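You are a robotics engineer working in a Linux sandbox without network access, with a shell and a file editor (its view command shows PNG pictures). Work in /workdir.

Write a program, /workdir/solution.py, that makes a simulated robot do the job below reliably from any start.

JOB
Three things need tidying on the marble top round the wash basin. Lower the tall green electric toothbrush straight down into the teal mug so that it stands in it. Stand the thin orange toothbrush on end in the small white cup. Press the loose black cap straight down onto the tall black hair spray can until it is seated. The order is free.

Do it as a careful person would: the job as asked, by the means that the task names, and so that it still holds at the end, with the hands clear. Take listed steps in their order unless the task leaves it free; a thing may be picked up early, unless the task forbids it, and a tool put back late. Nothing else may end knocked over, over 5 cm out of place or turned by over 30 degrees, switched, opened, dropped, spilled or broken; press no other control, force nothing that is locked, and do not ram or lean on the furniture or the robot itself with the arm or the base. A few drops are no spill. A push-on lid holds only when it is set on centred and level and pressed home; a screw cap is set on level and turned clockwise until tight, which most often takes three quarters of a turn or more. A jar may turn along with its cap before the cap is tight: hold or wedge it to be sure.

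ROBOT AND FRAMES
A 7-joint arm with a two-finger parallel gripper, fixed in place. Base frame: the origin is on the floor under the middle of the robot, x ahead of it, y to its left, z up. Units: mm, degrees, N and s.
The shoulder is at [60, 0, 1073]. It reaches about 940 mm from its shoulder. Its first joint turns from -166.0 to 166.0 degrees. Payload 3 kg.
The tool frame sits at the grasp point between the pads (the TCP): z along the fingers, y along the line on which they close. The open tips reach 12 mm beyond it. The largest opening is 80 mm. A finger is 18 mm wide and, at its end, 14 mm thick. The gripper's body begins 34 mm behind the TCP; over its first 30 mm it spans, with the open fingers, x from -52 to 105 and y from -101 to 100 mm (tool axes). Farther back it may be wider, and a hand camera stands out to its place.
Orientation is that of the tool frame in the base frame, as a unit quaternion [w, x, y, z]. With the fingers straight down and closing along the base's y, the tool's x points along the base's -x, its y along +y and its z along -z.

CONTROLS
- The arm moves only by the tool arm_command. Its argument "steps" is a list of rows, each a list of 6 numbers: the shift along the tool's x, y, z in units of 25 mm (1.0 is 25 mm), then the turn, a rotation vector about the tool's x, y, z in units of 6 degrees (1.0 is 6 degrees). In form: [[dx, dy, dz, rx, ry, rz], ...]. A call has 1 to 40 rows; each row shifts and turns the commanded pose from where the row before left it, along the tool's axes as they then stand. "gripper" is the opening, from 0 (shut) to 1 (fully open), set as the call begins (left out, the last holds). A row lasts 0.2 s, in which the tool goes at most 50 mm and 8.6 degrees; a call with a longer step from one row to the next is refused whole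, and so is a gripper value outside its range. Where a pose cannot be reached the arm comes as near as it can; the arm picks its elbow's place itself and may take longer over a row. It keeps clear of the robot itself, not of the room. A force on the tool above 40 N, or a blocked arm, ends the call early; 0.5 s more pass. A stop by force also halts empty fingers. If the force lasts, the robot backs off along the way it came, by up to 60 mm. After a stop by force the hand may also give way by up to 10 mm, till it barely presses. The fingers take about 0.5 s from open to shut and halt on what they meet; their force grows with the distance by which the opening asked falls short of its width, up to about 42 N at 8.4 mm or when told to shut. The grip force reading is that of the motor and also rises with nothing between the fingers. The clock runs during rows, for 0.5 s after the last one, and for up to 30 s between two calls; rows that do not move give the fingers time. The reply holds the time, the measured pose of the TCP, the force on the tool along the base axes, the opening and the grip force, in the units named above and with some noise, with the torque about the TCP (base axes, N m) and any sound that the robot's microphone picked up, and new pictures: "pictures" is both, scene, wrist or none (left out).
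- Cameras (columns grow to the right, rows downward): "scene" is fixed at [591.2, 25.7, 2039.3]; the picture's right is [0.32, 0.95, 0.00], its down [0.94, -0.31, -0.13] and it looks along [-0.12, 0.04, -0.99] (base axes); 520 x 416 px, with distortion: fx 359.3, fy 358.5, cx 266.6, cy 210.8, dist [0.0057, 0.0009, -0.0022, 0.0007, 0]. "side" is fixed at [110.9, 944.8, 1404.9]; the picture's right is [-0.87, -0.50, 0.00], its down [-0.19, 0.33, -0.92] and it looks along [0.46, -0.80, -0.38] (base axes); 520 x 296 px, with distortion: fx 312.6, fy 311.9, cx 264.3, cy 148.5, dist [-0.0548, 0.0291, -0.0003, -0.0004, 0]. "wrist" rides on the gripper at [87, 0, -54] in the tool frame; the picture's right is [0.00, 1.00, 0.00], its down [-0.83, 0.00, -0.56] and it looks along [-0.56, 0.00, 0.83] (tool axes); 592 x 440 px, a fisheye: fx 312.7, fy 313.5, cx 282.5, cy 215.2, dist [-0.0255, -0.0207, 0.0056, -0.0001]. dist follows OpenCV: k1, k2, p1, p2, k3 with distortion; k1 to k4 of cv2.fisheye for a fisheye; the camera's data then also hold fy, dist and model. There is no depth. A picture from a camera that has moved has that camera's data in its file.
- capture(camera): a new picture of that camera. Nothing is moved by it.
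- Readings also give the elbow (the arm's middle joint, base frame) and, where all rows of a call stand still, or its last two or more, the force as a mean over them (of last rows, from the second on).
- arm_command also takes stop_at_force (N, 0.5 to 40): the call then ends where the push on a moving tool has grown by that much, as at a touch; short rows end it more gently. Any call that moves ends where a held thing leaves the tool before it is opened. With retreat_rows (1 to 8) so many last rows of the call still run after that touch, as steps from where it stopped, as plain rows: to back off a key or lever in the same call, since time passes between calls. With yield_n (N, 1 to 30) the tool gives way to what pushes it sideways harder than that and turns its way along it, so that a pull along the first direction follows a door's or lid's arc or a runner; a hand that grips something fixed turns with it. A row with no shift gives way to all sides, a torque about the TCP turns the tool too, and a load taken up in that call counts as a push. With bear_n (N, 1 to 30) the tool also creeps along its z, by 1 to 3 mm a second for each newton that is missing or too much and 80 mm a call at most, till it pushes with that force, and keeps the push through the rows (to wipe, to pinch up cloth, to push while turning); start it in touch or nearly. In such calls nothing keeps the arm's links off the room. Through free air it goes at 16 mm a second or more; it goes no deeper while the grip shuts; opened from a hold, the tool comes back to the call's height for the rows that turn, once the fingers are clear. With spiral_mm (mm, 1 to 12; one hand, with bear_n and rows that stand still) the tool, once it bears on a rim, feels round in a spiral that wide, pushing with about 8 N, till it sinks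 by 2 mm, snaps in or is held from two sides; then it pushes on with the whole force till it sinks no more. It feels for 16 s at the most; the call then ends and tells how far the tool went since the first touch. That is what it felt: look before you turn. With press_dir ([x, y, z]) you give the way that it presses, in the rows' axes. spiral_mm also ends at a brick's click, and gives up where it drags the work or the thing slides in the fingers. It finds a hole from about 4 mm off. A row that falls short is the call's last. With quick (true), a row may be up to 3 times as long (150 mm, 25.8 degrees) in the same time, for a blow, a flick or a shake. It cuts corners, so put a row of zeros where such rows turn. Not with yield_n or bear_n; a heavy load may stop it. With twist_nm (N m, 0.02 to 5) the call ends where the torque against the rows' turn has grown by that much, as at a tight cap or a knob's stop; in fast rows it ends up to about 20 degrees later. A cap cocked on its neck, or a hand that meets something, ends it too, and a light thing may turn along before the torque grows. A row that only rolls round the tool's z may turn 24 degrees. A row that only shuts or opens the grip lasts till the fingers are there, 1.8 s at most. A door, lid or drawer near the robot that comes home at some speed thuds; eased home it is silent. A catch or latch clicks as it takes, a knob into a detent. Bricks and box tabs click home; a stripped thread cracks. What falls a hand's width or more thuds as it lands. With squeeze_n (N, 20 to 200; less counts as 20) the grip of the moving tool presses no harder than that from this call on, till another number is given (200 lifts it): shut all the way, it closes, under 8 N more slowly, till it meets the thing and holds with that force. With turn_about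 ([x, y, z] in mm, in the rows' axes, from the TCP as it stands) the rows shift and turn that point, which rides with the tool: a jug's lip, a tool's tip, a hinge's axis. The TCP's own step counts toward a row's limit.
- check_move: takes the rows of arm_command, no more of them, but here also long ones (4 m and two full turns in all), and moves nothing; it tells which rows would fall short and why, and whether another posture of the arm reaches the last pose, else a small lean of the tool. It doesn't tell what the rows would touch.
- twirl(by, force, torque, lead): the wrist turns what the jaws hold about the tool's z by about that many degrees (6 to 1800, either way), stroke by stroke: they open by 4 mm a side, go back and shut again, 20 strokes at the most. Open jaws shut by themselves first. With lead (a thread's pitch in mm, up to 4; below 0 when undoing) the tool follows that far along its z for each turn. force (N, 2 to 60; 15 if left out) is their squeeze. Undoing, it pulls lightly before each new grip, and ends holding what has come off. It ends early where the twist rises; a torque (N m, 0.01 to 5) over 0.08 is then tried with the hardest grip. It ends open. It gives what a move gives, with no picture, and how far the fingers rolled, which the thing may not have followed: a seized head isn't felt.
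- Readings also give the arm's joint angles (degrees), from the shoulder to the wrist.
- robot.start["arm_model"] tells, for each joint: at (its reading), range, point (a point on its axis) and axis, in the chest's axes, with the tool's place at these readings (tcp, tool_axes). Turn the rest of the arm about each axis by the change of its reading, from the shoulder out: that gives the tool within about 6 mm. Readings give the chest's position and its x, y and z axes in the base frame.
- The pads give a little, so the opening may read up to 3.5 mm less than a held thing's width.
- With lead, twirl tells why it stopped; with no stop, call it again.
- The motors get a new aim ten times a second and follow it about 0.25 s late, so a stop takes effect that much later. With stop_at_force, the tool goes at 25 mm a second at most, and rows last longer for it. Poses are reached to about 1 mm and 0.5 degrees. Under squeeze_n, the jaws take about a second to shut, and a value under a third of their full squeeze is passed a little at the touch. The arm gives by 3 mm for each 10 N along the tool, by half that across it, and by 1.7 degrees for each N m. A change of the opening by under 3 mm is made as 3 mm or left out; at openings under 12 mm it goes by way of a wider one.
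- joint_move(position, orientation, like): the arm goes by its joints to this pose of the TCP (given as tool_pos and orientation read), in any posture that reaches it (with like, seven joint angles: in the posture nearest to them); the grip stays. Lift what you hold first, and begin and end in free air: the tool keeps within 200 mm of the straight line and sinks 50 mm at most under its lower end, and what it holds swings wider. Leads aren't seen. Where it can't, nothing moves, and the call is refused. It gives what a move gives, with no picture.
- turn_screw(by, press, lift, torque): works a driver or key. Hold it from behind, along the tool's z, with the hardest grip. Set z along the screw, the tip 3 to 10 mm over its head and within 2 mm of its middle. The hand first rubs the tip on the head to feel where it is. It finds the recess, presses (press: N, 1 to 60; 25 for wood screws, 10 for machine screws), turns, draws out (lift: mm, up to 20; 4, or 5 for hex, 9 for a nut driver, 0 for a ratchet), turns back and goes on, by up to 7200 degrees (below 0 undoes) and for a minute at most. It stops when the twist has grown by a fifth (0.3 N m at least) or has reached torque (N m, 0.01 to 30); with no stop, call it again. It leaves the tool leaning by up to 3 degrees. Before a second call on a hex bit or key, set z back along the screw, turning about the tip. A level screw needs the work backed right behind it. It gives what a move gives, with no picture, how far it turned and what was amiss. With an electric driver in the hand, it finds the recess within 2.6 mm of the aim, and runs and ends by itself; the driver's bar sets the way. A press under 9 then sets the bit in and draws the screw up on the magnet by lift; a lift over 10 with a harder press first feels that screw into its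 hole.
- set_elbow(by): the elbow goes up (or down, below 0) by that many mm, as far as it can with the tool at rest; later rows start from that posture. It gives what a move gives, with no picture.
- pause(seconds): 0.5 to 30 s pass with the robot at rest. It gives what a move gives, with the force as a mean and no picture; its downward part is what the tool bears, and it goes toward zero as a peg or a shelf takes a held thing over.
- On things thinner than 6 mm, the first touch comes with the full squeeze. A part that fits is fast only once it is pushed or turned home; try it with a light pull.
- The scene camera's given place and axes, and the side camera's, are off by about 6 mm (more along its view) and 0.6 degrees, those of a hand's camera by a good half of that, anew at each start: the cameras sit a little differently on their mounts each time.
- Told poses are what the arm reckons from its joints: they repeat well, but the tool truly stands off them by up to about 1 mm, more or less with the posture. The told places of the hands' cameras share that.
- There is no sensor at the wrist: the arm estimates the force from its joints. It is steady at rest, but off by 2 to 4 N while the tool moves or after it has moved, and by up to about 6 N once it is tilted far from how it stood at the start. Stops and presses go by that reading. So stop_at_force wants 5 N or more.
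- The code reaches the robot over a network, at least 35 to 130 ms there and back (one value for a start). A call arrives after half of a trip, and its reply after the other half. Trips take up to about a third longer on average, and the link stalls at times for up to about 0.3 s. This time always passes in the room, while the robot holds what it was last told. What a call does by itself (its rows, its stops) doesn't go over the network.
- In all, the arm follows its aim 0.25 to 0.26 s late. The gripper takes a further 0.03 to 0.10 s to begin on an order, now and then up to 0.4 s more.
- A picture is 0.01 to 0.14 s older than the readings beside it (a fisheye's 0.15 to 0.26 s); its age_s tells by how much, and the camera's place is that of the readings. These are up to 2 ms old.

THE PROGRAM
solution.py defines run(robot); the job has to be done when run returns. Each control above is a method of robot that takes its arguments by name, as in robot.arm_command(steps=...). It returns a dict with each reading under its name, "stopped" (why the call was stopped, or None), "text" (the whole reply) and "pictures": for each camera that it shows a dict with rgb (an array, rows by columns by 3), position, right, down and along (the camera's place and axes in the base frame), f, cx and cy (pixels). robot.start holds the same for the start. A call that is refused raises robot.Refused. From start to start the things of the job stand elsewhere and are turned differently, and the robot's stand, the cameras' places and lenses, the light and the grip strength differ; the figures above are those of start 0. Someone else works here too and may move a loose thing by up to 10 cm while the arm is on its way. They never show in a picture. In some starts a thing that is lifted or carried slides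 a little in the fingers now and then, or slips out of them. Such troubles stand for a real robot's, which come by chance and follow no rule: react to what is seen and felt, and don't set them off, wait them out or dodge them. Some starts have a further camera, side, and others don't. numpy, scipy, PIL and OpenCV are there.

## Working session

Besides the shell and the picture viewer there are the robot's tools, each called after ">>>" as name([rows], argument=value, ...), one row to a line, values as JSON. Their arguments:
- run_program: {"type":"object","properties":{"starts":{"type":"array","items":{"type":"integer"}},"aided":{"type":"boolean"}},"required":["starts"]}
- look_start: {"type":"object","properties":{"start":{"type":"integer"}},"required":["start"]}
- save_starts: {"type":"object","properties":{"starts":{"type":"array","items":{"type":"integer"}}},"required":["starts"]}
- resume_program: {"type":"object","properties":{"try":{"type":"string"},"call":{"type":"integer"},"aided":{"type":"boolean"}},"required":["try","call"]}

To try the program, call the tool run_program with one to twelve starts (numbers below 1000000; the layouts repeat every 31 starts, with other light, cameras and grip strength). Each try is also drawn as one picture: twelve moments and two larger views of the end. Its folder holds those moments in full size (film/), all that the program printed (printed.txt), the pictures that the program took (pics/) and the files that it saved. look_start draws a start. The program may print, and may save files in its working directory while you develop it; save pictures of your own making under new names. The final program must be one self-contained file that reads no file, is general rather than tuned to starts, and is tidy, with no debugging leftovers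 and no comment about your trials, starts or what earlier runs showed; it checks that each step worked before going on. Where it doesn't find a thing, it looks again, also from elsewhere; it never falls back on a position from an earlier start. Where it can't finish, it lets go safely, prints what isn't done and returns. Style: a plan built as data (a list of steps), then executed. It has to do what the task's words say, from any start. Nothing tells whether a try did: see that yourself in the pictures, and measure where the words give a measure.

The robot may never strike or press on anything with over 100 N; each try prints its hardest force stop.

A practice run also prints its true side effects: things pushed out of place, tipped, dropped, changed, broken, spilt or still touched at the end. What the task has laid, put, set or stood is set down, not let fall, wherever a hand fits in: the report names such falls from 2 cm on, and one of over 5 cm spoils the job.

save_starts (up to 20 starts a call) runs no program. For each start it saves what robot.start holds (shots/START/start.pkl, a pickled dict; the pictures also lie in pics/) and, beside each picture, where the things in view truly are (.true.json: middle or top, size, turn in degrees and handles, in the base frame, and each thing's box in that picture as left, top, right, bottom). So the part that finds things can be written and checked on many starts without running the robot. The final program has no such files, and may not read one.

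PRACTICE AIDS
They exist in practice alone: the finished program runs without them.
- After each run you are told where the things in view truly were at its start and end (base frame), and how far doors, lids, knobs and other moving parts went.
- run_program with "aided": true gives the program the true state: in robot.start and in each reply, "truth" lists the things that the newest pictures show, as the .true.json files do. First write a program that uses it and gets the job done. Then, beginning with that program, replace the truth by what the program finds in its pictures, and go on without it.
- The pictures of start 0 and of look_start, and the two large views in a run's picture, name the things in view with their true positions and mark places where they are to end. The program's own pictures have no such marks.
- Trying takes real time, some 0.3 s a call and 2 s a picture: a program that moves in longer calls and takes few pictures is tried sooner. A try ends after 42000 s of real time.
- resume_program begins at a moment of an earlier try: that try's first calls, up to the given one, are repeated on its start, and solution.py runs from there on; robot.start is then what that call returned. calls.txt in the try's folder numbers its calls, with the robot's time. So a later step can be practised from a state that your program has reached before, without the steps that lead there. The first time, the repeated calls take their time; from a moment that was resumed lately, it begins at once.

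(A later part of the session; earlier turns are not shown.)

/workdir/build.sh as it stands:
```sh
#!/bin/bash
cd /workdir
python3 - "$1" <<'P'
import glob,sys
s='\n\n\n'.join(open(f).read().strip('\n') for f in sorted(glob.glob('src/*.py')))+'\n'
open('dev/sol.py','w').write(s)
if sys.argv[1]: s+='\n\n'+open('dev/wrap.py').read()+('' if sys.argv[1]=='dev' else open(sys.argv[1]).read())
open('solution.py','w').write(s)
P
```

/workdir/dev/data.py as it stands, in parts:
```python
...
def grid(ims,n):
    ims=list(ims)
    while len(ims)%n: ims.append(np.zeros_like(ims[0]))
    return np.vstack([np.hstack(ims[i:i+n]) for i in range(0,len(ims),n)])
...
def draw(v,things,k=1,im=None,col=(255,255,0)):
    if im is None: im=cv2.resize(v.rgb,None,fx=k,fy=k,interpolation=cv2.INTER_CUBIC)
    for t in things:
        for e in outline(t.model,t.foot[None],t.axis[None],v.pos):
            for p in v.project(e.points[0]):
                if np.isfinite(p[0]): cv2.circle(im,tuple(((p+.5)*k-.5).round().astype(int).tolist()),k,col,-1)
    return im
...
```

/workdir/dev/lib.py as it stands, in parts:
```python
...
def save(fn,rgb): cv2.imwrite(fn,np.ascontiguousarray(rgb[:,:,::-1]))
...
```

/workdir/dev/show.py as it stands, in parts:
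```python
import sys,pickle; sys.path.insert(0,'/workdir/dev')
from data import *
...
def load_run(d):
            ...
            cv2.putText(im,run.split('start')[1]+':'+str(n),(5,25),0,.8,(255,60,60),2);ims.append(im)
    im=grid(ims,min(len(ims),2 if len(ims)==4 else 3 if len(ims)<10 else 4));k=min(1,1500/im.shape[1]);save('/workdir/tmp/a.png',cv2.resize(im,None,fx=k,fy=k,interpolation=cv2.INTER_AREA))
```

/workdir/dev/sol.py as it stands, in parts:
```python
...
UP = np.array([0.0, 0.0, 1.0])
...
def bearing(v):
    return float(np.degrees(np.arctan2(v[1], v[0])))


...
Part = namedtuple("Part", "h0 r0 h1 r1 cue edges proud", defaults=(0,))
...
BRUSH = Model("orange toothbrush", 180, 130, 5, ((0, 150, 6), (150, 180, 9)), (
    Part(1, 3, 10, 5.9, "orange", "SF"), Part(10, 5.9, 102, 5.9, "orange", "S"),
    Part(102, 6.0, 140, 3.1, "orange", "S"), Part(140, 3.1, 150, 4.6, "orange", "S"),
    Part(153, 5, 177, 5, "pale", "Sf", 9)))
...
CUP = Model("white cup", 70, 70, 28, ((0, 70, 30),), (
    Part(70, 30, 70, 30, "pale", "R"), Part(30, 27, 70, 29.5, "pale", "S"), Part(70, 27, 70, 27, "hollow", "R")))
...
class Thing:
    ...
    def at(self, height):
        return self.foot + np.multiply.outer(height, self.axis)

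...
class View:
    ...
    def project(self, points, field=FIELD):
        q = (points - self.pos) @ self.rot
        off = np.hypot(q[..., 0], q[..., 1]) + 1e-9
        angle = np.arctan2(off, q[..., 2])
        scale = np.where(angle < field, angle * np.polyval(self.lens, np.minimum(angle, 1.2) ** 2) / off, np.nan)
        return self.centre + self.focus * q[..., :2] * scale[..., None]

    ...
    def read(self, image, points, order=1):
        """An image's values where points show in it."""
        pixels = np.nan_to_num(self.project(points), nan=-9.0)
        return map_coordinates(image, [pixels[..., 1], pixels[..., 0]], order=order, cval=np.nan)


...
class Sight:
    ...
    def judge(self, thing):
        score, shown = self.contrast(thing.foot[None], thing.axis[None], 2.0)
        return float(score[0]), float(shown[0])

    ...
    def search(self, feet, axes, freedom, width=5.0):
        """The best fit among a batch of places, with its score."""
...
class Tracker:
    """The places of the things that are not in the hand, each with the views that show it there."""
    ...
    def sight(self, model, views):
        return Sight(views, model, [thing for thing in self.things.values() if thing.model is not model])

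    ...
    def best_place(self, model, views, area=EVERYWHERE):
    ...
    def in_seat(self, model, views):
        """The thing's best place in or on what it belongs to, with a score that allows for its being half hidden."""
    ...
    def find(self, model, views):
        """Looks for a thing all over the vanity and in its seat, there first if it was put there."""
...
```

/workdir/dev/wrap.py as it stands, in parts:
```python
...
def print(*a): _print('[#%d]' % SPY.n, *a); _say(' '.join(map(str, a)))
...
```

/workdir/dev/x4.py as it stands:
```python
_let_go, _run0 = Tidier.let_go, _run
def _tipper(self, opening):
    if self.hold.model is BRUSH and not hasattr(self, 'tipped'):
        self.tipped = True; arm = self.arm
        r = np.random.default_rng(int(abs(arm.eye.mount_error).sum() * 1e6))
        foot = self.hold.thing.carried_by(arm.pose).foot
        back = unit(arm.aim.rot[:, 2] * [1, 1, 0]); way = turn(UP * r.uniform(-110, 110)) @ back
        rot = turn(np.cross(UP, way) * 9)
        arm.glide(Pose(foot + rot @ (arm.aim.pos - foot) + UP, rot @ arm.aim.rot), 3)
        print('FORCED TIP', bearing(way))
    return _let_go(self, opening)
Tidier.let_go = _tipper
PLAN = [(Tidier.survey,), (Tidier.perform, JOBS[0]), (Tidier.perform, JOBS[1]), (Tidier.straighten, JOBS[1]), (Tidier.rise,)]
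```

>>> run_program(starts=[0,2,18,24,27], aided=true)

```text
start 0: the program ran to its end; ended at 323 s after 168 calls; force stops 0; side effects: none; picture: runs/023_start0/film.png
truly, at the start (base frame, mm): electric toothbrush middle [458.0, 577.0, 989.0], turned 78.0 degrees; toothbrush middle [470.0, 420.0, 889.0], turned -8.0 degrees; rinsing cup top [580.0, 487.0, 884.0], turned 180.0 degrees; hair spray can middle [723.0, -241.0, 979.0], turned 90.0 degrees
truly, at the end (base frame, mm): electric toothbrush middle [680.0, 481.0, 993.0], turned 40.0 degrees; toothbrush middle [547.0, 472.0, 962.0], turned -153.0 degrees; rinsing cup top [575.0, 487.0, 884.0], turned 179.0 degrees; hair spray can middle [723.0, -241.0, 979.0], turned 90.0 degrees; electric toothbrush button middle [691.0, 469.0, 984.0], slid to -0.0 (shut 0.0, open 2.0); rinsing cup middle [575.0, 487.0, 915.0], turned 179.0 degrees; basin tap lever middle [666.0, 95.0, 957.0], turned to -0.0 degrees (shut 0.0, open 28.0); tooth mug middle [680.0, 482.0, 928.0], turned 180.0 degrees
truly, parts that move: shower gel flip cap turns from 0 (shut) to 130 (open) degrees: -0 at the start, -0 to -0 on the way, -0 at the end; soap dispenser pump slides from 0 (shut) to 14 (open) mm: -0 at the start, -0 to -0 on the way, -0 at the end; shampoo flip cap turns from 0 (shut) to 130 (open) degrees: -0 at the start, -0 to -0 on the way, -0 at the end; basin tap lever turns from 0 (shut) to 28 (open) degrees: -0 at the start, -0 to -0 on the way, -0 at the end; shower wall-side door turns from 0 (shut) to 36 (open) degrees: 31 at the start, 31 to 31 on the way, 31 at the end; electric toothbrush button slides from 0 (shut) to 2 (open) mm: -0 at the start, -0 to -0 on the way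, -0 at the end; extractor fan switch turns from -7 (shut) to 7 (open) degrees: -7 at the start, -7 to -7 on the way, -7 at the end; vanity first door turns from 0 (shut) to 88 (open) degrees: 0 at the start, 0 to 0 on the way, 0 at the end
[#78] FORCED TIP 48.170462551383814
[#168] done: stand the electric toothbrush in the mug
[#168] done: stand the orange toothbrush in the cup
[#168] NOT done: press the cap onto the spray can
cpu 28 s

start 2: the program ran to its end; ended at 247 s after 131 calls; force stops 0; side effects: none; picture: runs/023_start2/film.png
truly, at the start (base frame, mm): electric toothbrush middle [673.0, 620.0, 989.0], turned -146.0 degrees; tooth mug top [680.0, 523.0, 884.0], turned 180.0 degrees; toothbrush middle [496.0, 464.0, 889.0], turned 0.0 degrees; rinsing cup top [580.0, 528.0, 884.0], turned 180.0 degrees; hair spray can middle [717.0, -205.0, 979.0], turned 4.0 degrees; rinsing cup middle [580.0, 528.0, 915.0], turned 180.0 degrees; basin tap lever middle [666.0, 145.0, 957.0], turned to -0.0 degrees (shut 0.0, open 28.0)
truly, at the end (base frame, mm): electric toothbrush middle [680.0, 522.0, 993.0], turned -168.0 degrees; toothbrush middle [563.0, 507.0, 966.0], turned -121.0 degrees; rinsing cup top [580.0, 528.0, 884.0], turned -180.0 degrees; hair spray can middle [717.0, -205.0, 979.0], turned 4.0 degrees; electric toothbrush button middle [677.0, 538.0, 984.0], slid to -0.0 (shut 0.0, open 2.0); rinsing cup middle [580.0, 528.0, 915.0], turned -180.0 degrees; basin tap lever middle [666.0, 145.0, 957.0], turned to -0.0 degrees (shut 0.0, open 28.0); tooth mug middle [680.0, 523.0, 928.0], turned -180.0 degrees
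truly, parts that move: basin tap lever turns from 0 (shut) to 28 (open) degrees: -0 at the start, -0 to -0 on the way, -0 at the end; soap dispenser pump slides from 0 (shut) to 14 (open) mm: -0 at the start, -0 to -0 on the way, -0 at the end; shower gel flip cap turns from 0 (shut) to 130 (open) degrees: -0 at the start, -0 to -0 on the way, -0 at the end; shampoo flip cap turns from 0 (shut) to 130 (open) degrees: -0 at the start, -0 to -0 on the way, -0 at the end; shower wall-side door turns from 0 (shut) to 36 (open) degrees: 31 at the start, 31 to 31 on the way, 31 at the end; electric toothbrush button slides from 0 (shut) to 2 (open) mm: -0 at the start, -0 to -0 on the way, -0 at the end; vanity first door turns from 0 (shut) to 88 (open) degrees: 0 at the start, 0 to 0 on the way, 0 at the end; vanity second door turns from 0 (shut) to 88 (open) degrees: 0 at the start, 0 to 0 on the way, 0 at the end
[#80] FORCED TIP -114.07557006195589
[#100] stand the orange toothbrush in the cup: the orange toothbrush is no longer where it was
[#119] stand the orange toothbrush in the cup: the orange toothbrush is no longer where it was
[#131] done: stand the electric toothbrush in the mug
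[#131] done: stand the orange toothbrush in the cup
[#131] NOT done: press the cap onto the spray can
cpu 28 s

start 18: the program ran to its end; ended at 255 s after 134 calls; force stops 0; side effects: none; picture: runs/023_start18/film.png
truly, at the start (base frame, mm): electric toothbrush middle [453.0, 577.0, 989.0], turned -61.0 degrees; tooth mug top [680.0, 583.0, 884.0], turned 180.0 degrees; toothbrush middle [462.0, 473.0, 889.0], turned 13.0 degrees; rinsing cup top [580.0, 588.0, 884.0], turned 180.0 degrees; hair spray can middle [723.0, -299.0, 979.0], turned 92.0 degrees; electric toothbrush button middle [439.0, 569.0, 980.0], slid to -0.0 (shut 0.0, open 2.0)
truly, at the end (base frame, mm): electric toothbrush middle [680.0, 586.0, 993.0], turned -61.0 degrees; tooth mug top [680.0, 583.0, 884.0], turned 180.0 degrees; toothbrush middle [567.0, 588.0, 974.0], turned -115.0 degrees; rinsing cup top [579.0, 586.0, 884.0], turned -178.0 degrees; hair spray can middle [723.0, -299.0, 979.0], turned 92.0 degrees; basin tap lever middle [666.0, 145.0, 957.0], turned to -0.0 degrees (shut 0.0, open 28.0); electric toothbrush button middle [666.0, 578.0, 984.0], slid to -0.0 (shut 0.0, open 2.0); rinsing cup middle [579.0, 586.0, 915.0], turned -178.0 degrees; tooth mug middle [680.0, 583.0, 928.0], turned 180.0 degrees; soap dispenser pump middle [739.0, 1.0, 1057.0], slid to -0.0 (shut 0.0, open 14.0)
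truly, parts that move: electric toothbrush button slides from 0 (shut) to 2 (open) mm: -0 at the start, -0 to -0 on the way, -0 at the end; basin tap lever turns from 0 (shut) to 28 (open) degrees: -0 at the start, -0 to -0 on the way, -0 at the end; shower gel flip cap turns from 0 (shut) to 130 (open) degrees: -0 at the start, -0 to -0 on the way, -0 at the end; soap dispenser pump slides from 0 (shut) to 14 (open) mm: -0 at the start, -0 to -0 on the way, -0 at the end; shampoo flip cap turns from 0 (shut) to 130 (open) degrees: -0 at the start, -0 to -0 on the way, -0 at the end; shower wall-side door turns from 0 (shut) to 36 (open) degrees: 31 at the start, 31 to 31 on the way, 31 at the end; vanity first door turns from 0 (shut) to 88 (open) degrees: 0 at the start, 0 to 0 on the way, 0 at the end; vanity second door turns from 0 (shut) to 88 (open) degrees: 0 at the start, 0 to 0 on the way, 0 at the end
[#83] FORCED TIP 0.758531790204639
[#134] done: stand the electric toothbrush in the mug
[#134] done: stand the orange toothbrush in the cup
[#134] NOT done: press the cap onto the spray can
cpu 27 s

start 24: the program ran to its end; ended at 298 s after 156 calls; force stops 0; side effects: none; picture: runs/023_start24/film.png
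truly, at the start (base frame, mm): electric toothbrush middle [501.0, 554.0, 989.0], turned 49.0 degrees; tooth mug top [680.0, 537.0, 884.0], turned 180.0 degrees; toothbrush middle [464.0, 459.0, 889.0], turned -173.0 degrees; rinsing cup top [580.0, 542.0, 884.0], turned 180.0 degrees; hair spray can middle [663.0, -143.0, 979.0], turned -117.0 degrees; soap dispenser pump middle [739.0, -45.0, 1057.0], slid to -0.0 (shut 0.0, open 14.0); basin tap lever middle [666.0, 145.0, 957.0], turned to -0.0 degrees (shut 0.0, open 28.0); soap dispenser middle [748.0, -50.0, 956.0], turned -120.0 degrees; shower gel flip cap middle [624.0, -288.0, 1068.0], turned to -0.0 degrees (shut 0.0, open 130.0); hair spray can cap middle [580.0, -188.0, 900.0], turned 180.0 degrees; mini rose water bottle cap middle [765.0, -126.0, 957.0], turned -110.0 degrees
truly, at the end (base frame, mm): electric toothbrush middle [681.0, 536.0, 993.0], turned 49.0 degrees; tooth mug top [680.0, 537.0, 884.0], turned 180.0 degrees; toothbrush middle [566.0, 542.0, 974.0], turned 170.0 degrees; rinsing cup top [581.0, 541.0, 884.0], turned -179.0 degrees; hair spray can middle [663.0, -143.0, 979.0], turned -117.0 degrees; electric toothbrush button middle [694.0, 525.0, 984.0], slid to -0.0 (shut 0.0, open 2.0); rinsing cup middle [581.0, 541.0, 915.0], turned -179.0 degrees; basin tap lever middle [666.0, 145.0, 957.0], turned to -0.0 degrees (shut 0.0, open 28.0); tooth mug middle [680.0, 537.0, 928.0], turned 180.0 degrees
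truly, parts that move: soap dispenser pump slides from 0 (shut) to 14 (open) mm: -0 at the start, -0 to -0 on the way, -0 at the end; basin tap lever turns from 0 (shut) to 28 (open) degrees: -0 at the start, -0 to -0 on the way, -0 at the end; shower gel flip cap turns from 0 (shut) to 130 (open) degrees: -0 at the start, -0 to -0 on the way, -0 at the end; shampoo flip cap turns from 0 (shut) to 130 (open) degrees: -0 at the start, -0 to -0 on the way, -0 at the end; shower wall-side door turns from 0 (shut) to 36 (open) degrees: 31 at the start, 31 to 31 on the way, 31 at the end; electric toothbrush button slides from 0 (shut) to 2 (open) mm: -0 at the start, -0 to -0 on the way, -0 at the end; vanity first door turns from 0 (shut) to 88 (open) degrees: 0 at the start, 0 to 0 on the way, 0 at the end
[#66] stand the orange toothbrush in the cup: the orange toothbrush is no longer where it was
[#105] FORCED TIP 83.27537204902424
[#156] done: stand the electric toothbrush in the mug
[#156] done: stand the orange toothbrush in the cup
[#156] NOT done: press the cap onto the spray can
cpu 29 s

start 27: the program ran to its end; ended at 357 s after 185 calls; force stops 0; side effects: none; picture: runs/023_start27/film.png
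truly, at the start (base frame, mm): electric toothbrush middle [672.0, -57.0, 989.0], turned 87.0 degrees; tooth mug top [846.0, -115.0, 884.0], turned 135.0 degrees; toothbrush middle [763.0, -214.0, 889.0], turned 114.0 degrees; rinsing cup top [779.0, -41.0, 884.0], turned 135.0 degrees; hair spray can middle [380.0, -681.0, 979.0], turned 180.0 degrees
truly, at the end (base frame, mm): electric toothbrush middle [849.0, -116.0, 993.0], turned 107.0 degrees; tooth mug top [846.0, -115.0, 884.0], turned 135.0 degrees; toothbrush middle [754.0, -51.0, 966.0], turned -149.0 degrees; rinsing cup top [780.0, -41.0, 884.0], turned 135.0 degrees; hair spray can middle [380.0, -681.0, 979.0], turned 180.0 degrees; basin tap lever middle [538.0, -404.0, 957.0], turned to -0.0 degrees (shut 0.0, open 28.0); rinsing cup middle [780.0, -41.0, 915.0], turned 135.0 degrees; tooth mug middle [846.0, -115.0, 928.0], turned 135.0 degrees
truly, parts that move: basin tap lever turns from 0 (shut) to 28 (open) degrees: -0 at the start, -0 to -0 on the way, -0 at the end; soap dispenser pump slides from 0 (shut) to 14 (open) mm: -0 at the start, -0 to -0 on the way, -0 at the end; shower gel flip cap turns from 0 (shut) to 130 (open) degrees: -0 at the start, -0 to -0 on the way, -0 at the end; shampoo flip cap turns from 0 (shut) to 130 (open) degrees: -0 at the start, -0 to -0 on the way, -0 at the end; shower wall-side door turns from 0 (shut) to 36 (open) degrees: 31 at the start, 31 to 31 on the way, 31 at the end; extractor fan switch turns from -7 (shut) to 7 (open) degrees: -7 at the start, -7 to -7 on the way, -7 at the end; water heater switch turns from -7 (shut) to 7 (open) degrees: -7 at the start, -7 to -7 on the way, -7 at the end; bathroom light switch turns from -7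 (shut) to 7 (open) degrees: 7 at the start, 7 to 7 on the way, 7 at the end
[#65] stand the orange toothbrush in the cup: the orange toothbrush is no longer where it was
[#133] FORCED TIP -136.2721837620683
[#154] stand the orange toothbrush in the cup: the orange toothbrush is no longer where it was
[#173] stand the orange toothbrush in the cup: the orange toothbrush is no longer where it was
[#185] done: stand the electric toothbrush in the mug
[#185] done: stand the orange toothbrush in the cup
[#185] NOT done: press the cap onto the spray can
cpu 48 s
```

```bash
cd /workdir; for s in 0 2 27; do echo == $s; sed -n '/FORCED TIP/,$p' runs/023_start$s/trace.txt | grep -v "search near\|cup c=" | cut -c1-150; done
```

```text
== 0
FORCED TIP 48.170462551383814
#93 seated orange toothbrush 1.09 toothbrush c=[601.1 507.4 966.8] tilt=28 b=45 ERR=[3.1 3.4 0.8] truetilt=59
#93 transfer orange toothbrush cost 1.0 w32
#97 follow True toothbrush c=[601.2 507.3 966.2] tilt=30 b=47 ERR=[3.2 3.3 0.2] truetilt=59 [0.46 0.56]
#99 follow True toothbrush c=[600.9 506.9 965.8] tilt=31 b=47 ERR=[ 2.9  2.9 -0.2] truetilt=59 [0.3  0.54]
#101 follow True toothbrush c=[600.9 506.9 965.8] tilt=31 b=47 ERR=[ 2.9  2.9 -0.2] truetilt=59 [0.   0.23]
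#105 held s=107.7 slant=69.8 w=15.0 lost=0.00/3294 toothbrush c=[ 601.6  506.7 1036. ] tilt=30 b=47 ERR=[ 2.6  3.7 -0. ] truetilt=59
#108 held s=107.7 slant=69.8 w=15.0 lost=0.03/3294 toothbrush c=[ 536.8  386.5 1094.3] tilt=0 b=-26 ERR=[2.8 2.5 2.3] truetilt=89
#110 held s=107.7 slant=69.8 w=15.0 lost=0.06/3294 toothbrush c=[ 579.5  485.8 1088.5] tilt=0 b=-26 ERR=[3.5 1.8 2.5] truetilt=89
#112 held s=107.7 slant=69.8 w=14.9 lost=0.07/3294 toothbrush c=[ 579.6  485.8 1049.3] tilt=0 b=-26 ERR=[2.6 1.8 2.3] truetilt=89
#115 arm_command stop=stopped in row 7: the force on the tool changed by as much as was asked; the commanded pose now lies on the ro heard=None F=[2.1
#129 seated orange toothbrush 0.62 toothbrush c=[548.5 487.7 964.1] tilt=30 b=174 ERR=[ 3.5 -0.3  2.1] truetilt=120
#129 transfer orange toothbrush cost 1.3 w32
#136 follow True toothbrush c=[545.2 489.5 965.5] tilt=27 b=176 ERR=[0.2 1.5 3.5] truetilt=120 [0.75 0.56]
#138 follow True toothbrush c=[545.  489.4 966.3] tilt=28 b=175 ERR=[0.  1.4 4.3] truetilt=120 [0.64 0.53]
#140 follow True toothbrush c=[545.  489.4 966.3] tilt=28 b=175 ERR=[0.  1.4 4.3] truetilt=120 [0.31 0.21]
#144 held s=107.8 slant=69.9 w=13.0 lost=0.01/2583 toothbrush c=[ 544.8  489.6 1036.3] tilt=27 b=175 ERR=[-0.2 -0.4  3.3] truetilt=120
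#146 held s=107.8 slant=69.9 w=13.0 lost=0.04/2583 toothbrush c=[ 515.6  394.1 1093.8] tilt=0 b=-153 ERR=[1.6 0.1 3.8] truetilt=93
#148 held s=107.8 slant=69.9 w=13.0 lost=0.06/2583 toothbrush c=[ 575.6  483.9 1088.4] tilt=0 b=75 ERR=[ 1.6 -1.1  3.4] truetilt=92
#150 held s=107.8 slant=69.9 w=13.0 lost=0.06/2583 toothbrush c=[ 575.6  484.1 1049.2] tilt=0 b=75 ERR=[ 1.6 -0.9  3.2] truetilt=92
#153 arm_command stop=stopped in row 7: the force on the tool changed by as much as was asked; the commanded pose now lies on the ro heard=None F=[2.4
#168 seated orange toothbrush 0.56 toothbrush c=[561.2 461.5 967.4] tilt=26 b=-118 ERR=[ 14.2 -10.5   5.4] truetilt=120
done: stand the electric toothbrush in the mug
done: stand the orange toothbrush in the cup
NOT done: press the cap onto the spray can
== 2
FORCED TIP -114.07557006195589
#93 seated orange toothbrush 0.63 toothbrush c=[559.1 516.  964.6] tilt=25 b=-136 ERR=[-3.9  9.  -1.4] truetilt=91
#93 transfer orange toothbrush cost 1.4 w32
#99 follow False toothbrush c=[559.1 516.  964.6] tilt=25 b=-136 ERR=[-3.9  9.  -1.4] truetilt=91 [-0.08  0.52]
stand the orange toothbrush in the cup: the orange toothbrush is no longer where it was
#112  search all score 0.08 toothbrush c=[746.7 100.2 885.8] tilt=98 b=-52 ERR=[ 183.7 -406.8  -80.2] truetilt=91
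#112 seated orange toothbrush 0.64 toothbrush c=[558.7 515.7 964.6] tilt=25 b=-135 ERR=[-4.3  8.7 -1.4] truetilt=91
#112 transfer orange toothbrush cost 1.4 w32
#118 follow False toothbrush c=[558.7 515.7 964.6] tilt=25 b=-135 ERR=[-4.3  8.7 -1.4] truetilt=91 [-0.09  0.52]
stand the orange toothbrush in the cup: the orange toothbrush is no longer where it was
#131  search all score 0.09 toothbrush c=[749.  113.5 891.3] tilt=99 b=48 ERR=[ 186.  -393.5  -74.7] truetilt=91
#131 seated orange toothbrush 0.62 toothbrush c=[559.3 515.8 964.6] tilt=25 b=-136 ERR=[-3.7  8.8 -1.4] truetilt=91
done: stand the electric toothbrush in the mug
done: stand the orange toothbrush in the cup
NOT done: press the cap onto the spray can
== 27
FORCED TIP -136.2721837620683
#147 seated orange toothbrush 0.64 toothbrush c=[758.8 -56.  968.1] tilt=24 b=-165 ERR=[ 4.8 -5.   2.1] truetilt=90
#147 transfer orange toothbrush cost 1.3 w32
#153 follow False toothbrush c=[758.8 -56.  968.1] tilt=24 b=-165 ERR=[ 4.8 -5.   2.1] truetilt=90 [-0.03  0.52]
stand the orange toothbrush in the cup: the orange toothbrush is no longer where it was
#166  search all score 0.22 toothbrush c=[786.6 -31.8 885. ] tilt=90 b=152 ERR=[ 32.6  19.2 -81. ] truetilt=90
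#166 seated orange toothbrush 0.63 toothbrush c=[758.9 -56.6 968.1] tilt=24 b=-167 ERR=[ 4.9 -5.6  2.1] truetilt=90
#166 transfer orange toothbrush cost 1.3 w32
#172 follow False toothbrush c=[758.9 -56.6 968.1] tilt=24 b=-167 ERR=[ 4.9 -5.6  2.1] truetilt=90 [0.   0.52]
stand the orange toothbrush in the cup: the orange toothbrush is no longer where it was
#185  search all score 0.22 toothbrush c=[ 896.5 -123.6  885. ] tilt=90 b=-55 ERR=[142.5 -72.6 -81. ] truetilt=90
#185 seated orange toothbrush 0.58 toothbrush c=[758.8 -56.1 966.4] tilt=23 b=-168 ERR=[ 4.8 -5.1  0.4] truetilt=90
done: stand the electric toothbrush in the mug
done: stand the orange toothbrush in the cup
NOT done: press the cap onto the spray can
```

```bash
cd /workdir && cat > tmp/c13.py <<'E'
import sys; sys.path.insert(0,'/workdir/dev')
from show import *
ims=[]
for d,n in (('023_start2',93),('023_start0',168),('021_start24',98)):
    log,V,van=load_run(d);ns=[k for k in V if k<=n][-2:];vs=[V[k] for k in ns]
    tr=Tracker(van);tr.things={m:t for m,t in vs[-1].things.items() if m is not BRUSH}
    if CUP not in tr.things: tr.find(CUP,vs)
    t,sc,_=tr.in_seat(BRUSH,vs);print(d,ns,sc,t.tilt,[tr.sight(BRUSH,[v]).judge(t) for v in vs])
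    for v in vs:
        c=v.project(t.at(90)).round().astype(int);im=draw(v,[t],k=3);x,y=np.clip(c[0]-80,0,592-160)*3,np.clip(c[1]-80,0,440-160)*3
        ims.append(im[y:y+480,x:x+480])
save('/workdir/tmp/a.png',grid([ims[i] for i in (0,2,4,1,3,5)],3))
E
python tmp/c13.py
```

```text
023_start2 [87, 93] 0.6343674033049098 25.411780864254187 [(0.3101171704532081, 0.19044737558395472), (0.3024117381543184, 0.2521611000274368)]
023_start0 [162, 168] 0.5604736324405687 25.801554323091835 [(0.4173144664758206, 0.2454962123435205), (0.02847349905705714, 0.1346153846153846)]
021_start24 [92, 98] 0.6612298480508114 11.796708362017625 [(0.4987958228117844, 0.5192307692307693), (0.5236638732898383, 0.5192307692307693)]
```

View /workdir/tmp/a.png

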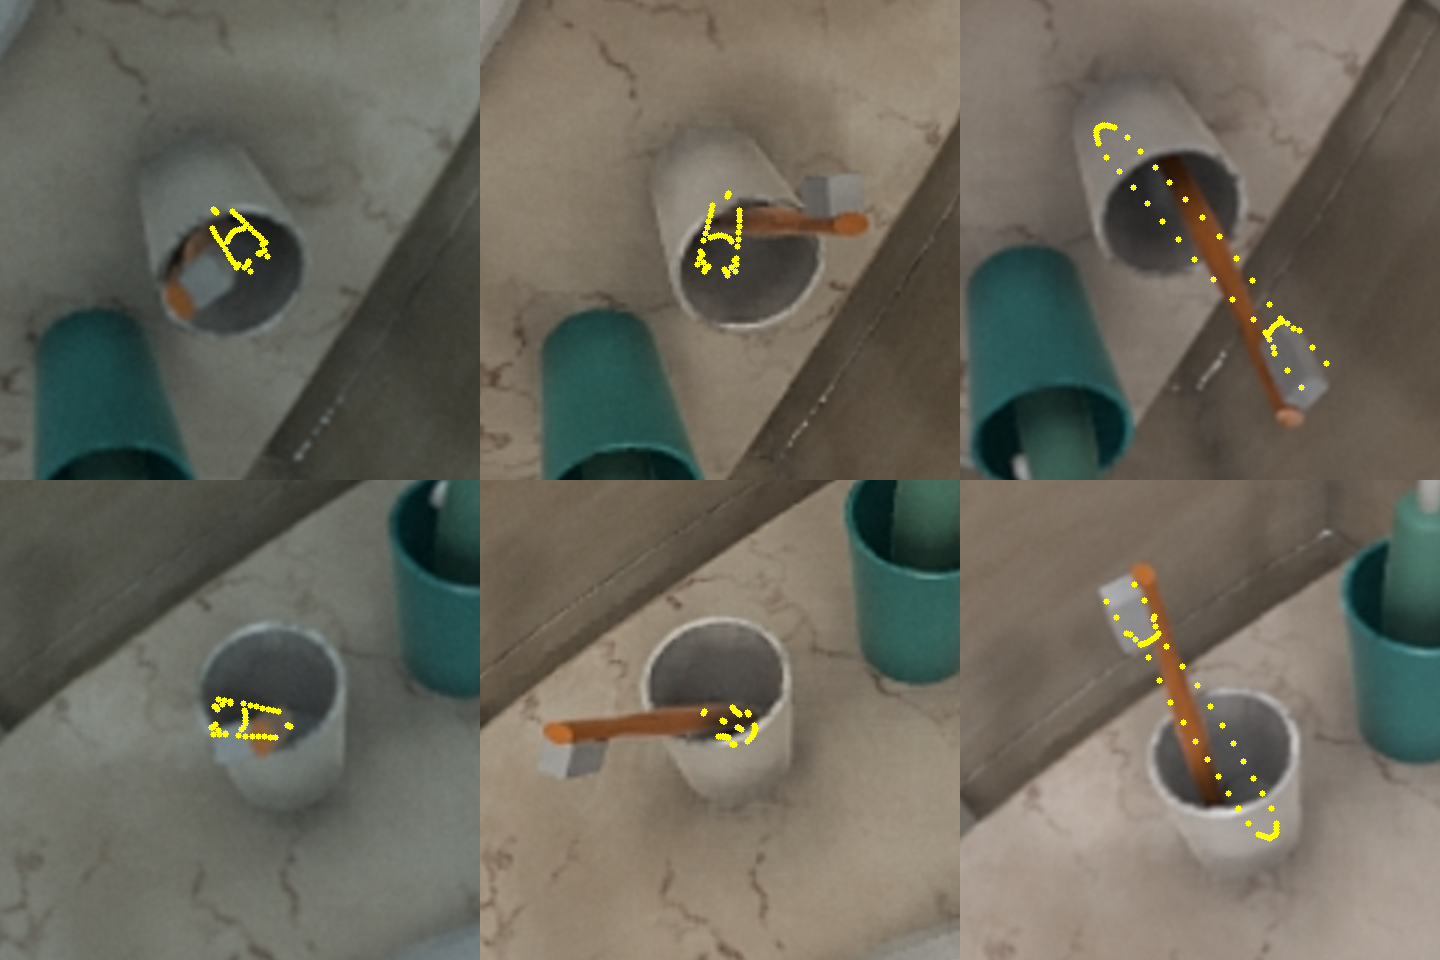

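```bash
cd /workdir && cat > tmp/b1.py <<'E'
"""collect toothbrush search cases -> tmp/brushcases.pkl"""
import sys,glob,re; sys.path.insert(0,'/workdir/dev')
from show import *
cases=[]
for d in sorted(glob.glob('/workdir/runs/02[123]_*')+glob.glob('/workdir/runs/017_*')):
    d=d.split('/')[-1];L=open(f'/workdir/runs/{d}/trace.txt').read().splitlines();seen=set()
    log=pickle.load(open(f'/workdir/runs/{d}/log.pkl','rb'));R={k.get('n'):o for _,k,o in log if o.get('pictures')}
    for l in L:
        m=re.match(r'#(\d+) (seated orange| search all score \S+ toothbrush)',l)
        if not m or int(m.group(1)) in seen: continue
        n=int(m.group(1));T=[t for k in R if k and n-8<k<=n for t in R[k].get('truth') or [] if t['name']=='toothbrush']
        c=re.search(r'c=\[([^\]]*)\]',l);c=np.array(c.group(1).split(),float)
        if not T or T[-1]['centre'][2]<100 or np.linalg.norm(c-T[-1]['centre'])>60: continue
        seen.add(n);cases.append((d,n,'cup' if 'seated' in l else 'free',T[-1]))
pickle.dump(cases,open('/workdir/tmp/brushcases.pkl','wb'));print(len(cases),sum(c[2]=='cup' for c in cases))
E
cat > tmp/b2.py <<'E'
import sys,glob,re,time; sys.path.insert(0,'/workdir/dev')
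from show import *
import sol
B0=sol.BRUSH;body=B0.parts[:4]
VAR={'0':B0.parts,'1':body+(Part(153,5,177,5,"pale","f",9),),'2':body+(Part(150,4.2,180,4.2,"orange","ST"),Part(153,5,177,5,"pale","f",9)),'3':body+(Part(150,4.2,180,4.2,"orange","ST"),),'4':body,'5':body+(Part(174,4.2,180,4.2,"orange","T"),)}
def use(k):
    old=sol.BRUSH;new=B0._replace(parts=VAR[k]);sol.BRUSH=new
    for D in (sol.SEATS,sol.FOUND): D[new]=D[B0]
    return new
cases=pickle.load(open('/workdir/tmp/brushcases.pkl','rb'));kind=sys.argv[1];last=None;tot={k:[] for k in sys.argv[2]}
for d,n,kd,T in cases:
    if kd!=kind: continue
    if kind=='free' and T.get('tilt')==0 and abs(T['centre'][2]-889)<1 and (n*7)%3: continue
    if d!=last: log,V,van=load_run(d);last=d
    ns=[k for k in V if k<=n][-2:];vs=[V[k] for k in ns];nxt=[k for k in V if k>n];row=[]
    for k in sys.argv[2]:
        B=use(k);tr=Tracker(van);tr.things={m:t for m,t in (V[nxt[0]] if nxt and n<25 else vs[-1]).things.items() if m is not B0}
        if CUP not in tr.things: tr.find(CUP,vs)
        t,sc,_=tr.in_seat(B,vs) if kind=='cup' else tr.best_place(B,vs)
        e=t.at(90)-T['centre']+(4*UP if T.get('tilt')==0 else 0);al=e@t.axis;la=np.linalg.norm(e-al*t.axis);db=(bearing(t.axis)-T['yaw']+180)%360-180
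        tot[k].append((sc,abs(al),la));row.append(f'{sc:.2f} {al:3.0f} {la:2.0f} '+(f't{t.tilt:2.0f}' if kind=='cup' else f'b{db:4.0f}'))
    print(d[1:3],d[9:],n,f"z{T['centre'][2]:.0f} t{T.get('tilt')}",' | '.join(row),flush=True)
for k,x in tot.items(): print(k,np.mean(x,0),np.min(x,0)[0],np.max(x,0)[1:])
E
export OMP_NUM_THREADS=1 OPENBLAS_NUM_THREADS=1; ./build.sh dev; python tmp/b1.py; (timeout 560 python tmp/b2.py free 0134 > tmp/o1 2>&1 &); timeout 500 python tmp/b2.py cup 01234 > tmp/o2 2>&1; cat tmp/o2
```

```text
137 50
17 15 141 z963 t119 0.65  -1  4 t28 | 0.82   1  5 t29 | 0.92   1  4 t28 | 1.13   2  5 t29 | 1.15   1  5 t29
17 15 194 z963 t119 0.65  -0  4 t28 | 0.81  -0  5 t28 | 0.91   0  3 t29 | 1.13   5  6 t29 | 1.15  -0  5 t28
17 18 97 z974 t90 0.74  -1  6 t12 | 0.81  -1  3 t 1 | 0.83  -1  3 t 3 | 1.01  -0  4 t 1 | 1.15  -2  5 t 4
17 18 150 z974 t90 0.75  -1  6 t12 | 0.81   0  4 t 8 | 0.84  -1  3 t 3 | 1.03  -0  3 t 2 | 1.15  -2  5 t 4
17 19 146 z974 t90 0.75  -1  8 t10 | 0.81  -2  7 t 3 | 0.83  -1  4 t 4 | 1.02  -1  4 t 4 | 1.13  -2  7 t 3
17 19 270 z974 t90 0.76  -1  8 t10 | 0.77   1  6 t 7 | 0.84  -1  4 t 4 | 1.02  -1  4 t 4 | 1.13  -3 10 t 5
17 20 120 z974 t90 0.70  -1  6 t12 | 0.82   0  4 t 9 | 0.84  -1  3 t 3 | 1.03  -1  3 t 3 | 1.15  -2  4 t 5
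17 20 170 z974 t90 0.72  -1  6 t12 | 0.82  -0  3 t 9 | 0.85  -1  3 t 2 | 1.03  -1  3 t 2 | 1.15  -2  5 t 5
17 21 114 z974 t90 0.72  -1  6 t11 | 0.80  -0  4 t 9 | 0.81  -1  6 t 0 | 0.97  -1  3 t 2 | 1.08  -3  8 t 4
17 21 164 z974 t90 0.72  -1  7 t11 | 0.79  -0  3 t 9 | 0.80  -1  4 t 3 | 0.97  -1  4 t 3 | 1.11  -3  7 t 4
17 22 171 z964 t121 0.68  -2  7 t25 | 0.79  -2  7 t25 | 0.83   4  4 t22 | 0.96  -2  4 t29 | 0.99  -2  7 t25
17 22 223 z964 t121 0.69  -3  8 t24 | 0.79  -3  8 t24 | 0.81  -1  5 t26 | 0.95  -1  5 t26 | 0.98  -3  8 t24
17 8 123 z974 t90 0.69  -1  7 t10 | 0.73   0  8 t 5 | 0.77  -1  4 t 2 | 0.93  -1  4 t 2 | 1.03  -3  9 t 4
17 8 170 z974 t90 0.69  -1  6 t10 | 0.74   0  4 t 7 | 0.76  -1  5 t 2 | 0.92  -1  5 t 2 | 1.01  -3 10 t 4
21 19 141 z974 t90 0.76  -1  9 t12 | 0.81  -2  7 t 3 | 0.84  -0  6 t 2 | 1.02  -0  6 t 2 | 1.14  -2  7 t 3
21 19 228 z974 t90 0.74  -1  9 t12 | 0.80  -2  8 t 3 | 0.84  -1  6 t 1 | 1.01  -1  6 t 1 | 1.13  -2  8 t 3
21 24 98 z974 t90 0.66  -3  9 t12 | 0.81  -3  4 t 7 | 0.82  -1  3 t 2 | 0.98  -1  3 t 3 | 1.13  -3  4 t 7
21 24 150 z974 t90 0.67  -2  7 t12 | 0.79  -3  5 t 6 | 0.80  -1  3 t 2 | 0.97  -1  3 t 2 | 1.11  -3  5 t 6
21 25 168 z974 t90 0.66   0  3 t 0 | 0.83   0  3 t 0 | 0.82  -1  4 t 4 | 0.99  -1  4 t 4 | 1.14   0  3 t 0
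21 25 220 z974 t90 0.65  -1  5 t10 | 0.84   0  3 t 0 | 0.83  -1  3 t 4 | 1.00  -1  3 t 4 | 1.14   0  3 t 0
21 26 118 z974 t90 0.66  -3  7 t11 | 0.81  -3  2 t 8 | 0.80  -1  2 t 2 | 0.97  -1  2 t 2 | 1.14  -3  2 t 8
21 26 167 z974 t90 0.68  -3  7 t11 | 0.81  -3  3 t 8 | 0.80  -1  2 t 2 | 0.97  -1  2 t 2 | 1.14  -3  3 t 8
21 27 128 z974 t90 0.74  -1  8 t 9 | 0.78   0  8 t 5 | 0.81  -1  6 t 1 | 1.01  -1  6 t 1 | 1.11  -3 10 t 5
21 27 177 z974 t90 0.74  -1 10 t10 | 0.79   0  8 t 5 | 0.82  -1  5 t 4 | 1.01  -1  5 t 4 | 1.11  -3 10 t 5
21 28 122 z974 t90 0.70  -1  9 t 8 | 0.78   0  5 t 7 | 0.77  -1  4 t 3 | 0.93  -1  4 t 3 | 1.10  -2  6 t 2
21 28 171 z974 t90 0.70  -1  5 t 9 | 0.79  -0  4 t 9 | 0.78  -1  4 t 3 | 0.94  -1  4 t 3 | 1.09  -2  5 t 2
21 29 127 z974 t90 0.66  -1  5 t 9 | 0.76  -1  5 t 2 | 0.77   0  4 t 1 | 0.92   0  4 t 1 | 1.12  -3  5 t 7
21 29 178 z974 t90 0.66  -1  5 t 8 | 0.78  -1  5 t 2 | 0.77   0  4 t 1 | 0.93   0  4 t 1 | 1.11  -4  5 t 7
21 30 125 z974 t90 0.69  -1  7 t 9 | 0.77  -1  5 t 1 | 0.79  -1  5 t 1 | 0.96  -1  5 t 1 | 1.05  -3  9 t 6
21 30 174 z974 t90 0.69  -1  7 t 9 | 0.77  -1  6 t 1 | 0.80  -0  5 t 1 | 0.96  -0  5 t 1 | 1.07  -1  6 t 1
22 0 145 z966 t90 0.66  -1  8 t29 | 0.82  -2  6 t29 | 0.94  -2  6 t30 | 1.15  -2  6 t30 | 1.15  -2  6 t29
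22 17 172 z974 t90 0.71  -1  6 t 9 | 0.80  -1  4 t 1 | 0.79  -1  4 t 1 | 0.95  -0  6 t 1 | 1.08  -1  4 t 1
22 18 132 z974 t90 0.74   0  8 t10 | 0.79   0  4 t 9 | 0.84  -1  3 t 3 | 1.02  -1  3 t 3 | 1.10  -1  4 t 1
22 2 165 z974 t90 0.77  -0  1 t 5 | 0.81  -1  1 t 5 | 0.77  -0  1 t 4 | 0.73  -0  2 t 3 | 1.07  -5  3 t11
22 24 164 z974 t90 0.87  -0  5 t 5 | 0.77  -1  2 t 5 | 0.74  -1  3 t 3 | 0.74  -1  3 t 2 | 0.95  -4  7 t 6
22 4 198 z974 t90 0.70  -1  5 t11 | 0.82  -2  4 t 6 | 0.82   0  3 t 1 | 1.00   0  3 t 1 | 1.15  -2  4 t 6
22 6 284 z974 t90 0.81   0  5 t 5 | 0.80  -0  1 t 7 | 0.72  -1  1 t 4 | 0.81  -1  2 t 2 | 1.10  -3  6 t 7
23 0 93 z966 t59 1.09   3  4 t28 | 1.09   3  4 t29 | 0.98   3  5 t30 | 0.95   4  0 t22 | 1.15   1  1 t26
23 0 129 z962 t120 0.62   0  4 t30 | 0.81   0  4 t30 | 0.94   1  4 t29 | 1.15   1  4 t29 | 1.15   0  4 t30
23 0 168 z962 t120 0.56   6 17 t26 | 0.55   6 17 t26 | 0.53   2 17 t27 | 1.02   1  3 t29 | 0.93   0  3 t30
23 18 98 z966 t59 0.70  -1  3 t28 | 0.82   2  3 t24 | 0.82  -0  2 t31 | 1.01  -0  2 t31 | 1.15   2  3 t24
23 18 134 z974 t90 0.68  -1  7 t13 | 0.80  -1  4 t 2 | 0.90  -1  3 t 2 | 1.11  -1  3 t 2 | 1.12  -1 10 t 4
23 2 93 z966 t91 0.63  -3 10 t25 | 0.70  -3  9 t24 | 0.66  -2  7 t28 | 0.97  -2  6 t28 | 0.48  -0  6 t26
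23 2 112 z966 t91 0.64  -3  9 t25 | 0.70  -3  9 t24 | 0.66  -2  7 t28 | 0.97  -2  6 t28 | 0.50  -0  6 t26
23 2 131 z966 t91 0.62  -3  9 t25 | 0.67  -2  9 t24 | 0.62  -2  6 t28 | 0.96  -2  5 t28 | 0.51  -0  6 t25
23 24 120 z966 t91 0.69   4  4 t27 | 0.84   4  4 t27 | 0.81   4  4 t22 | 0.97   4  4 t22 | 1.15  -2  3 t29
23 24 156 z974 t92 0.65  -0  5 t 4 | 0.81  -0  5 t 4 | 0.86  -1  4 t 3 | 1.03  -1  4 t 3 | 1.10  -1  4 t 3
23 27 147 z966 t90 0.64   1  7 t24 | 0.70  -2  8 t24 | 0.50  -3  8 t30 | 0.82  -3  5 t30 | 0.52  -1 15 t29
23 27 166 z966 t90 0.63   0  8 t24 | 0.68  -2  9 t24 | 0.55  -3  9 t30 | 0.82  -3  6 t30 | 0.57   1  4 t28
23 27 185 z966 t90 0.58  -1  7 t23 | 0.69  -2  8 t23 | 0.56  -3  9 t30 | 0.82  -3  5 t30 | 0.51   1  4 t27
0 [0.7  1.34 6.67] 0.5604736324405687 [ 6.02 17.44]
1 [0.79 1.32 5.36] 0.5457824465194357 [ 5.97 17.35]
2 [0.79 1.11 4.54] 0.49995774134610094 [ 4.35 16.84]
3 [0.97 1.12 4.04] 0.7345718865079441 [5.47 6.07]
4 [1.03 1.91 5.8 ] 0.48325816439690317 [ 5.07 14.6 ]
```

```bash
cd /workdir && sleep 120; cat tmp/o1
```

```text
17 15 18 z889 t0 0.98  -0  1 b   0 | 0.98  -0  0 b  -0 | 0.78   0  0 b  -0 | 1.00   0  0 b  -0
17 20 18 z889 t0 0.89   2  1 b  -1 | 0.95   3  1 b  -0 | 0.80   0  1 b  -0 | 1.00   1  1 b  -0
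17 20 78 z889 t0 0.90   2  1 b  -0 | 0.96   2  1 b   0 | 0.79   0  1 b   0 | 1.00   0  1 b   0
17 21 18 z889 t0 0.94   0  0 b   0 | 0.97   0  1 b   0 | 0.78  -0  1 b   0 | 1.00  -0  1 b   0
17 21 78 z889 t0 0.91  -0  1 b   0 | 0.96   0  1 b   0 | 0.77  -1  1 b   0 | 1.00  -1  1 b   0
17 22 18 z889 t0 0.84   1  2 b   0 | 0.94   1  2 b  -0 | 0.78   1  2 b  -0 | 1.00   1  2 b  -0
17 22 132 z881 t180 0.73  -1  4 b   0 | 0.85  -1  4 b   0 | 0.99  -2  4 b   0 | 1.00  -1  4 b   0
17 23 174 z889 t0 0.92   2  3 b  -2 | 0.93   3  0 b   0 | 0.92  -1  0 b   1 | 0.98   1  0 b   0
17 23 213 z889 t0 0.92   2  3 b  -2 | 0.94   3  0 b   0 | 0.93  -0  0 b   1 | 0.97   1  0 b   0
17 23 252 z889 t0 0.93   2  3 b  -2 | 0.94   3  0 b   0 | 0.92  -1  0 b   1 | 0.98   1  0 b   1
17 23 459 z889 t0 0.93   2  3 b  -2 | 0.95   3  1 b   0 | 0.93  -0  1 b   1 | 0.98   0  1 b   0
17 23 498 z889 t0 0.95   2  3 b  -2 | 0.97   4  0 b   0 | 0.95  -0  0 b   0 | 0.97   1  0 b   0
17 23 537 z889 t0 0.95   2  3 b  -2 | 0.97   4  0 b   0 | 0.95  -0  0 b   1 | 0.97   2  0 b   0
17 8 81 z889 t0 0.92   0  1 b  -0 | 0.96  -0  1 b  -0 | 0.76  -1  1 b  -0 | 1.00  -1  1 b  -0
21 19 102 z889 t0 0.91   2  0 b   0 | 0.96   2  0 b   0 | 0.76   2  0 b   0 | 1.00   2  0 b   0
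21 24 18 z889 t0 0.94   2  1 b  -0 | 0.97   2  1 b  -0 | 0.76   1  1 b  -0 | 1.00   1  1 b  -0
21 28 18 z889 t0 0.94   1  1 b   0 | 0.97   1  1 b  -0 | 0.78   1  1 b  -0 | 1.00   1  1 b  -0
21 29 84 z889 t0 0.92   2  2 b  -1 | 0.97   2  2 b  -0 | 0.76   1  2 b  -0 | 1.00   1  2 b  -0
22 0 18 z889 t0 0.93   0  0 b  -0 | 0.97   0  0 b  -0 | 0.76  -1  0 b  -0 | 1.00  -1  0 b  -0
22 0 82 z886 t90 0.68  -1  4 b   0 | 0.83  -1  4 b   0 | 0.97  -0  4 b   0 | 1.00  -1  4 b   0
22 0 107 z886 t90 0.72  -1  5 b  -0 | 0.85  -1  5 b  -0 | 0.99  -1  5 b  -0 | 1.00  -1  5 b  -0
22 17 18 z889 t0 0.88   2  1 b   0 | 0.96   2  1 b   0 | 0.77   0  1 b   0 | 1.00   0  1 b   0
22 17 129 z889 t0 0.91   2  1 b  -0 | 0.96   2  1 b  -0 | 0.76   0  1 b   0 | 1.00   1  1 b  -0
22 18 90 z889 t0 1.00   0  1 b   0 | 1.00   0  1 b   0 | 1.00   0  1 b   0 | 1.00  43  1 b-180
22 2 86 z886 t90 0.82  55  5 b-180 | 0.89  -0  5 b   0 | 0.89  -0  5 b   0 | 1.00  -0  5 b   0
22 2 115 z886 t90 0.84  26  5 b-180 | 0.86  26  5 b-180 | 0.90 -27  5 b   0 | 0.91   7  5 b   0
22 24 18 z889 t0 0.94   2  1 b  -0 | 0.97   2  1 b  -0 | 0.76   1  1 b   0 | 1.00   1  1 b  -0
22 24 87 z899 t90 0.61  26  8 b  -1 | 0.76   3  4 b  -1 | 0.84   2  3 b  -1 | 0.90   2  4 b  -1
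22 24 125 z899 t90 0.62   3  5 b   0 | 0.77   3  5 b   0 | 0.70   1  8 b   0 | 0.89   2  5 b  -0
22 4 18 z889 t0 0.85   2  0 b   0 | 0.90   2  0 b  -0 | 0.87  -1  0 b  -0 | 0.97  -0  0 b  -0
22 4 72 z889 t0 0.91   1  1 b   1 | 0.90   1  1 b   0 | 0.83  -2  1 b   0 | 0.97  -2  1 b   0
22 4 102 z889 t0 0.89   1  1 b   0 | 0.92   1  1 b   0 | 0.75  -1  1 b   0 | 0.99  -1  1 b   0
22 4 134 z771 t10 0.89   6  3 b  -1 | 0.89   5  2 b  -1 | 0.91 -28  3 b  -1 | 0.92  -0  1 b  -0
22 4 156 z771 t8 0.80   1  5 b  -0 | 0.92   1  5 b  -0 | 0.70   1  3 b  -0 | 0.92   1  4 b  -0
22 6 189 z889 t0 0.94  -1  0 b  -0 | 0.98  -1  0 b  -0 | 0.77  -0  0 b  -0 | 1.00  -0  0 b  -0
22 6 221 z886 t90 0.74  -0  4 b  -0 | 0.90  -0  4 b  -0 | 0.85  -0  5 b  -0 | 1.00  -0  4 b  -0
22 6 245 z886 t90 0.73  -1  5 b  -0 | 0.89  -1  5 b  -0 | 0.85  -1  5 b   0 | 1.00  -1  5 b   0
23 0 18 z889 t0 0.93   0  0 b   0 | 0.97   0  0 b  -0 | 0.76  -0  1 b  -0 | 1.00  -0  0 b  -0
23 24 18 z889 t0 0.94   2  1 b  -0 | 0.97   2  1 b   0 | 0.80   2  1 b   0 | 1.00   2  1 b   0
0 [0.87 4.03 2.21] 0.6080349120921523 [55.49  7.79]
1 [0.93 2.26 1.79] 0.7639065363136647 [26.12  5.34]
3 [0.83 2.12 1.85] 0.6970745718899446 [28.23  7.65]
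4 [0.98 2.12 1.73] 0.8895086112389198 [42.96  5.14]
```

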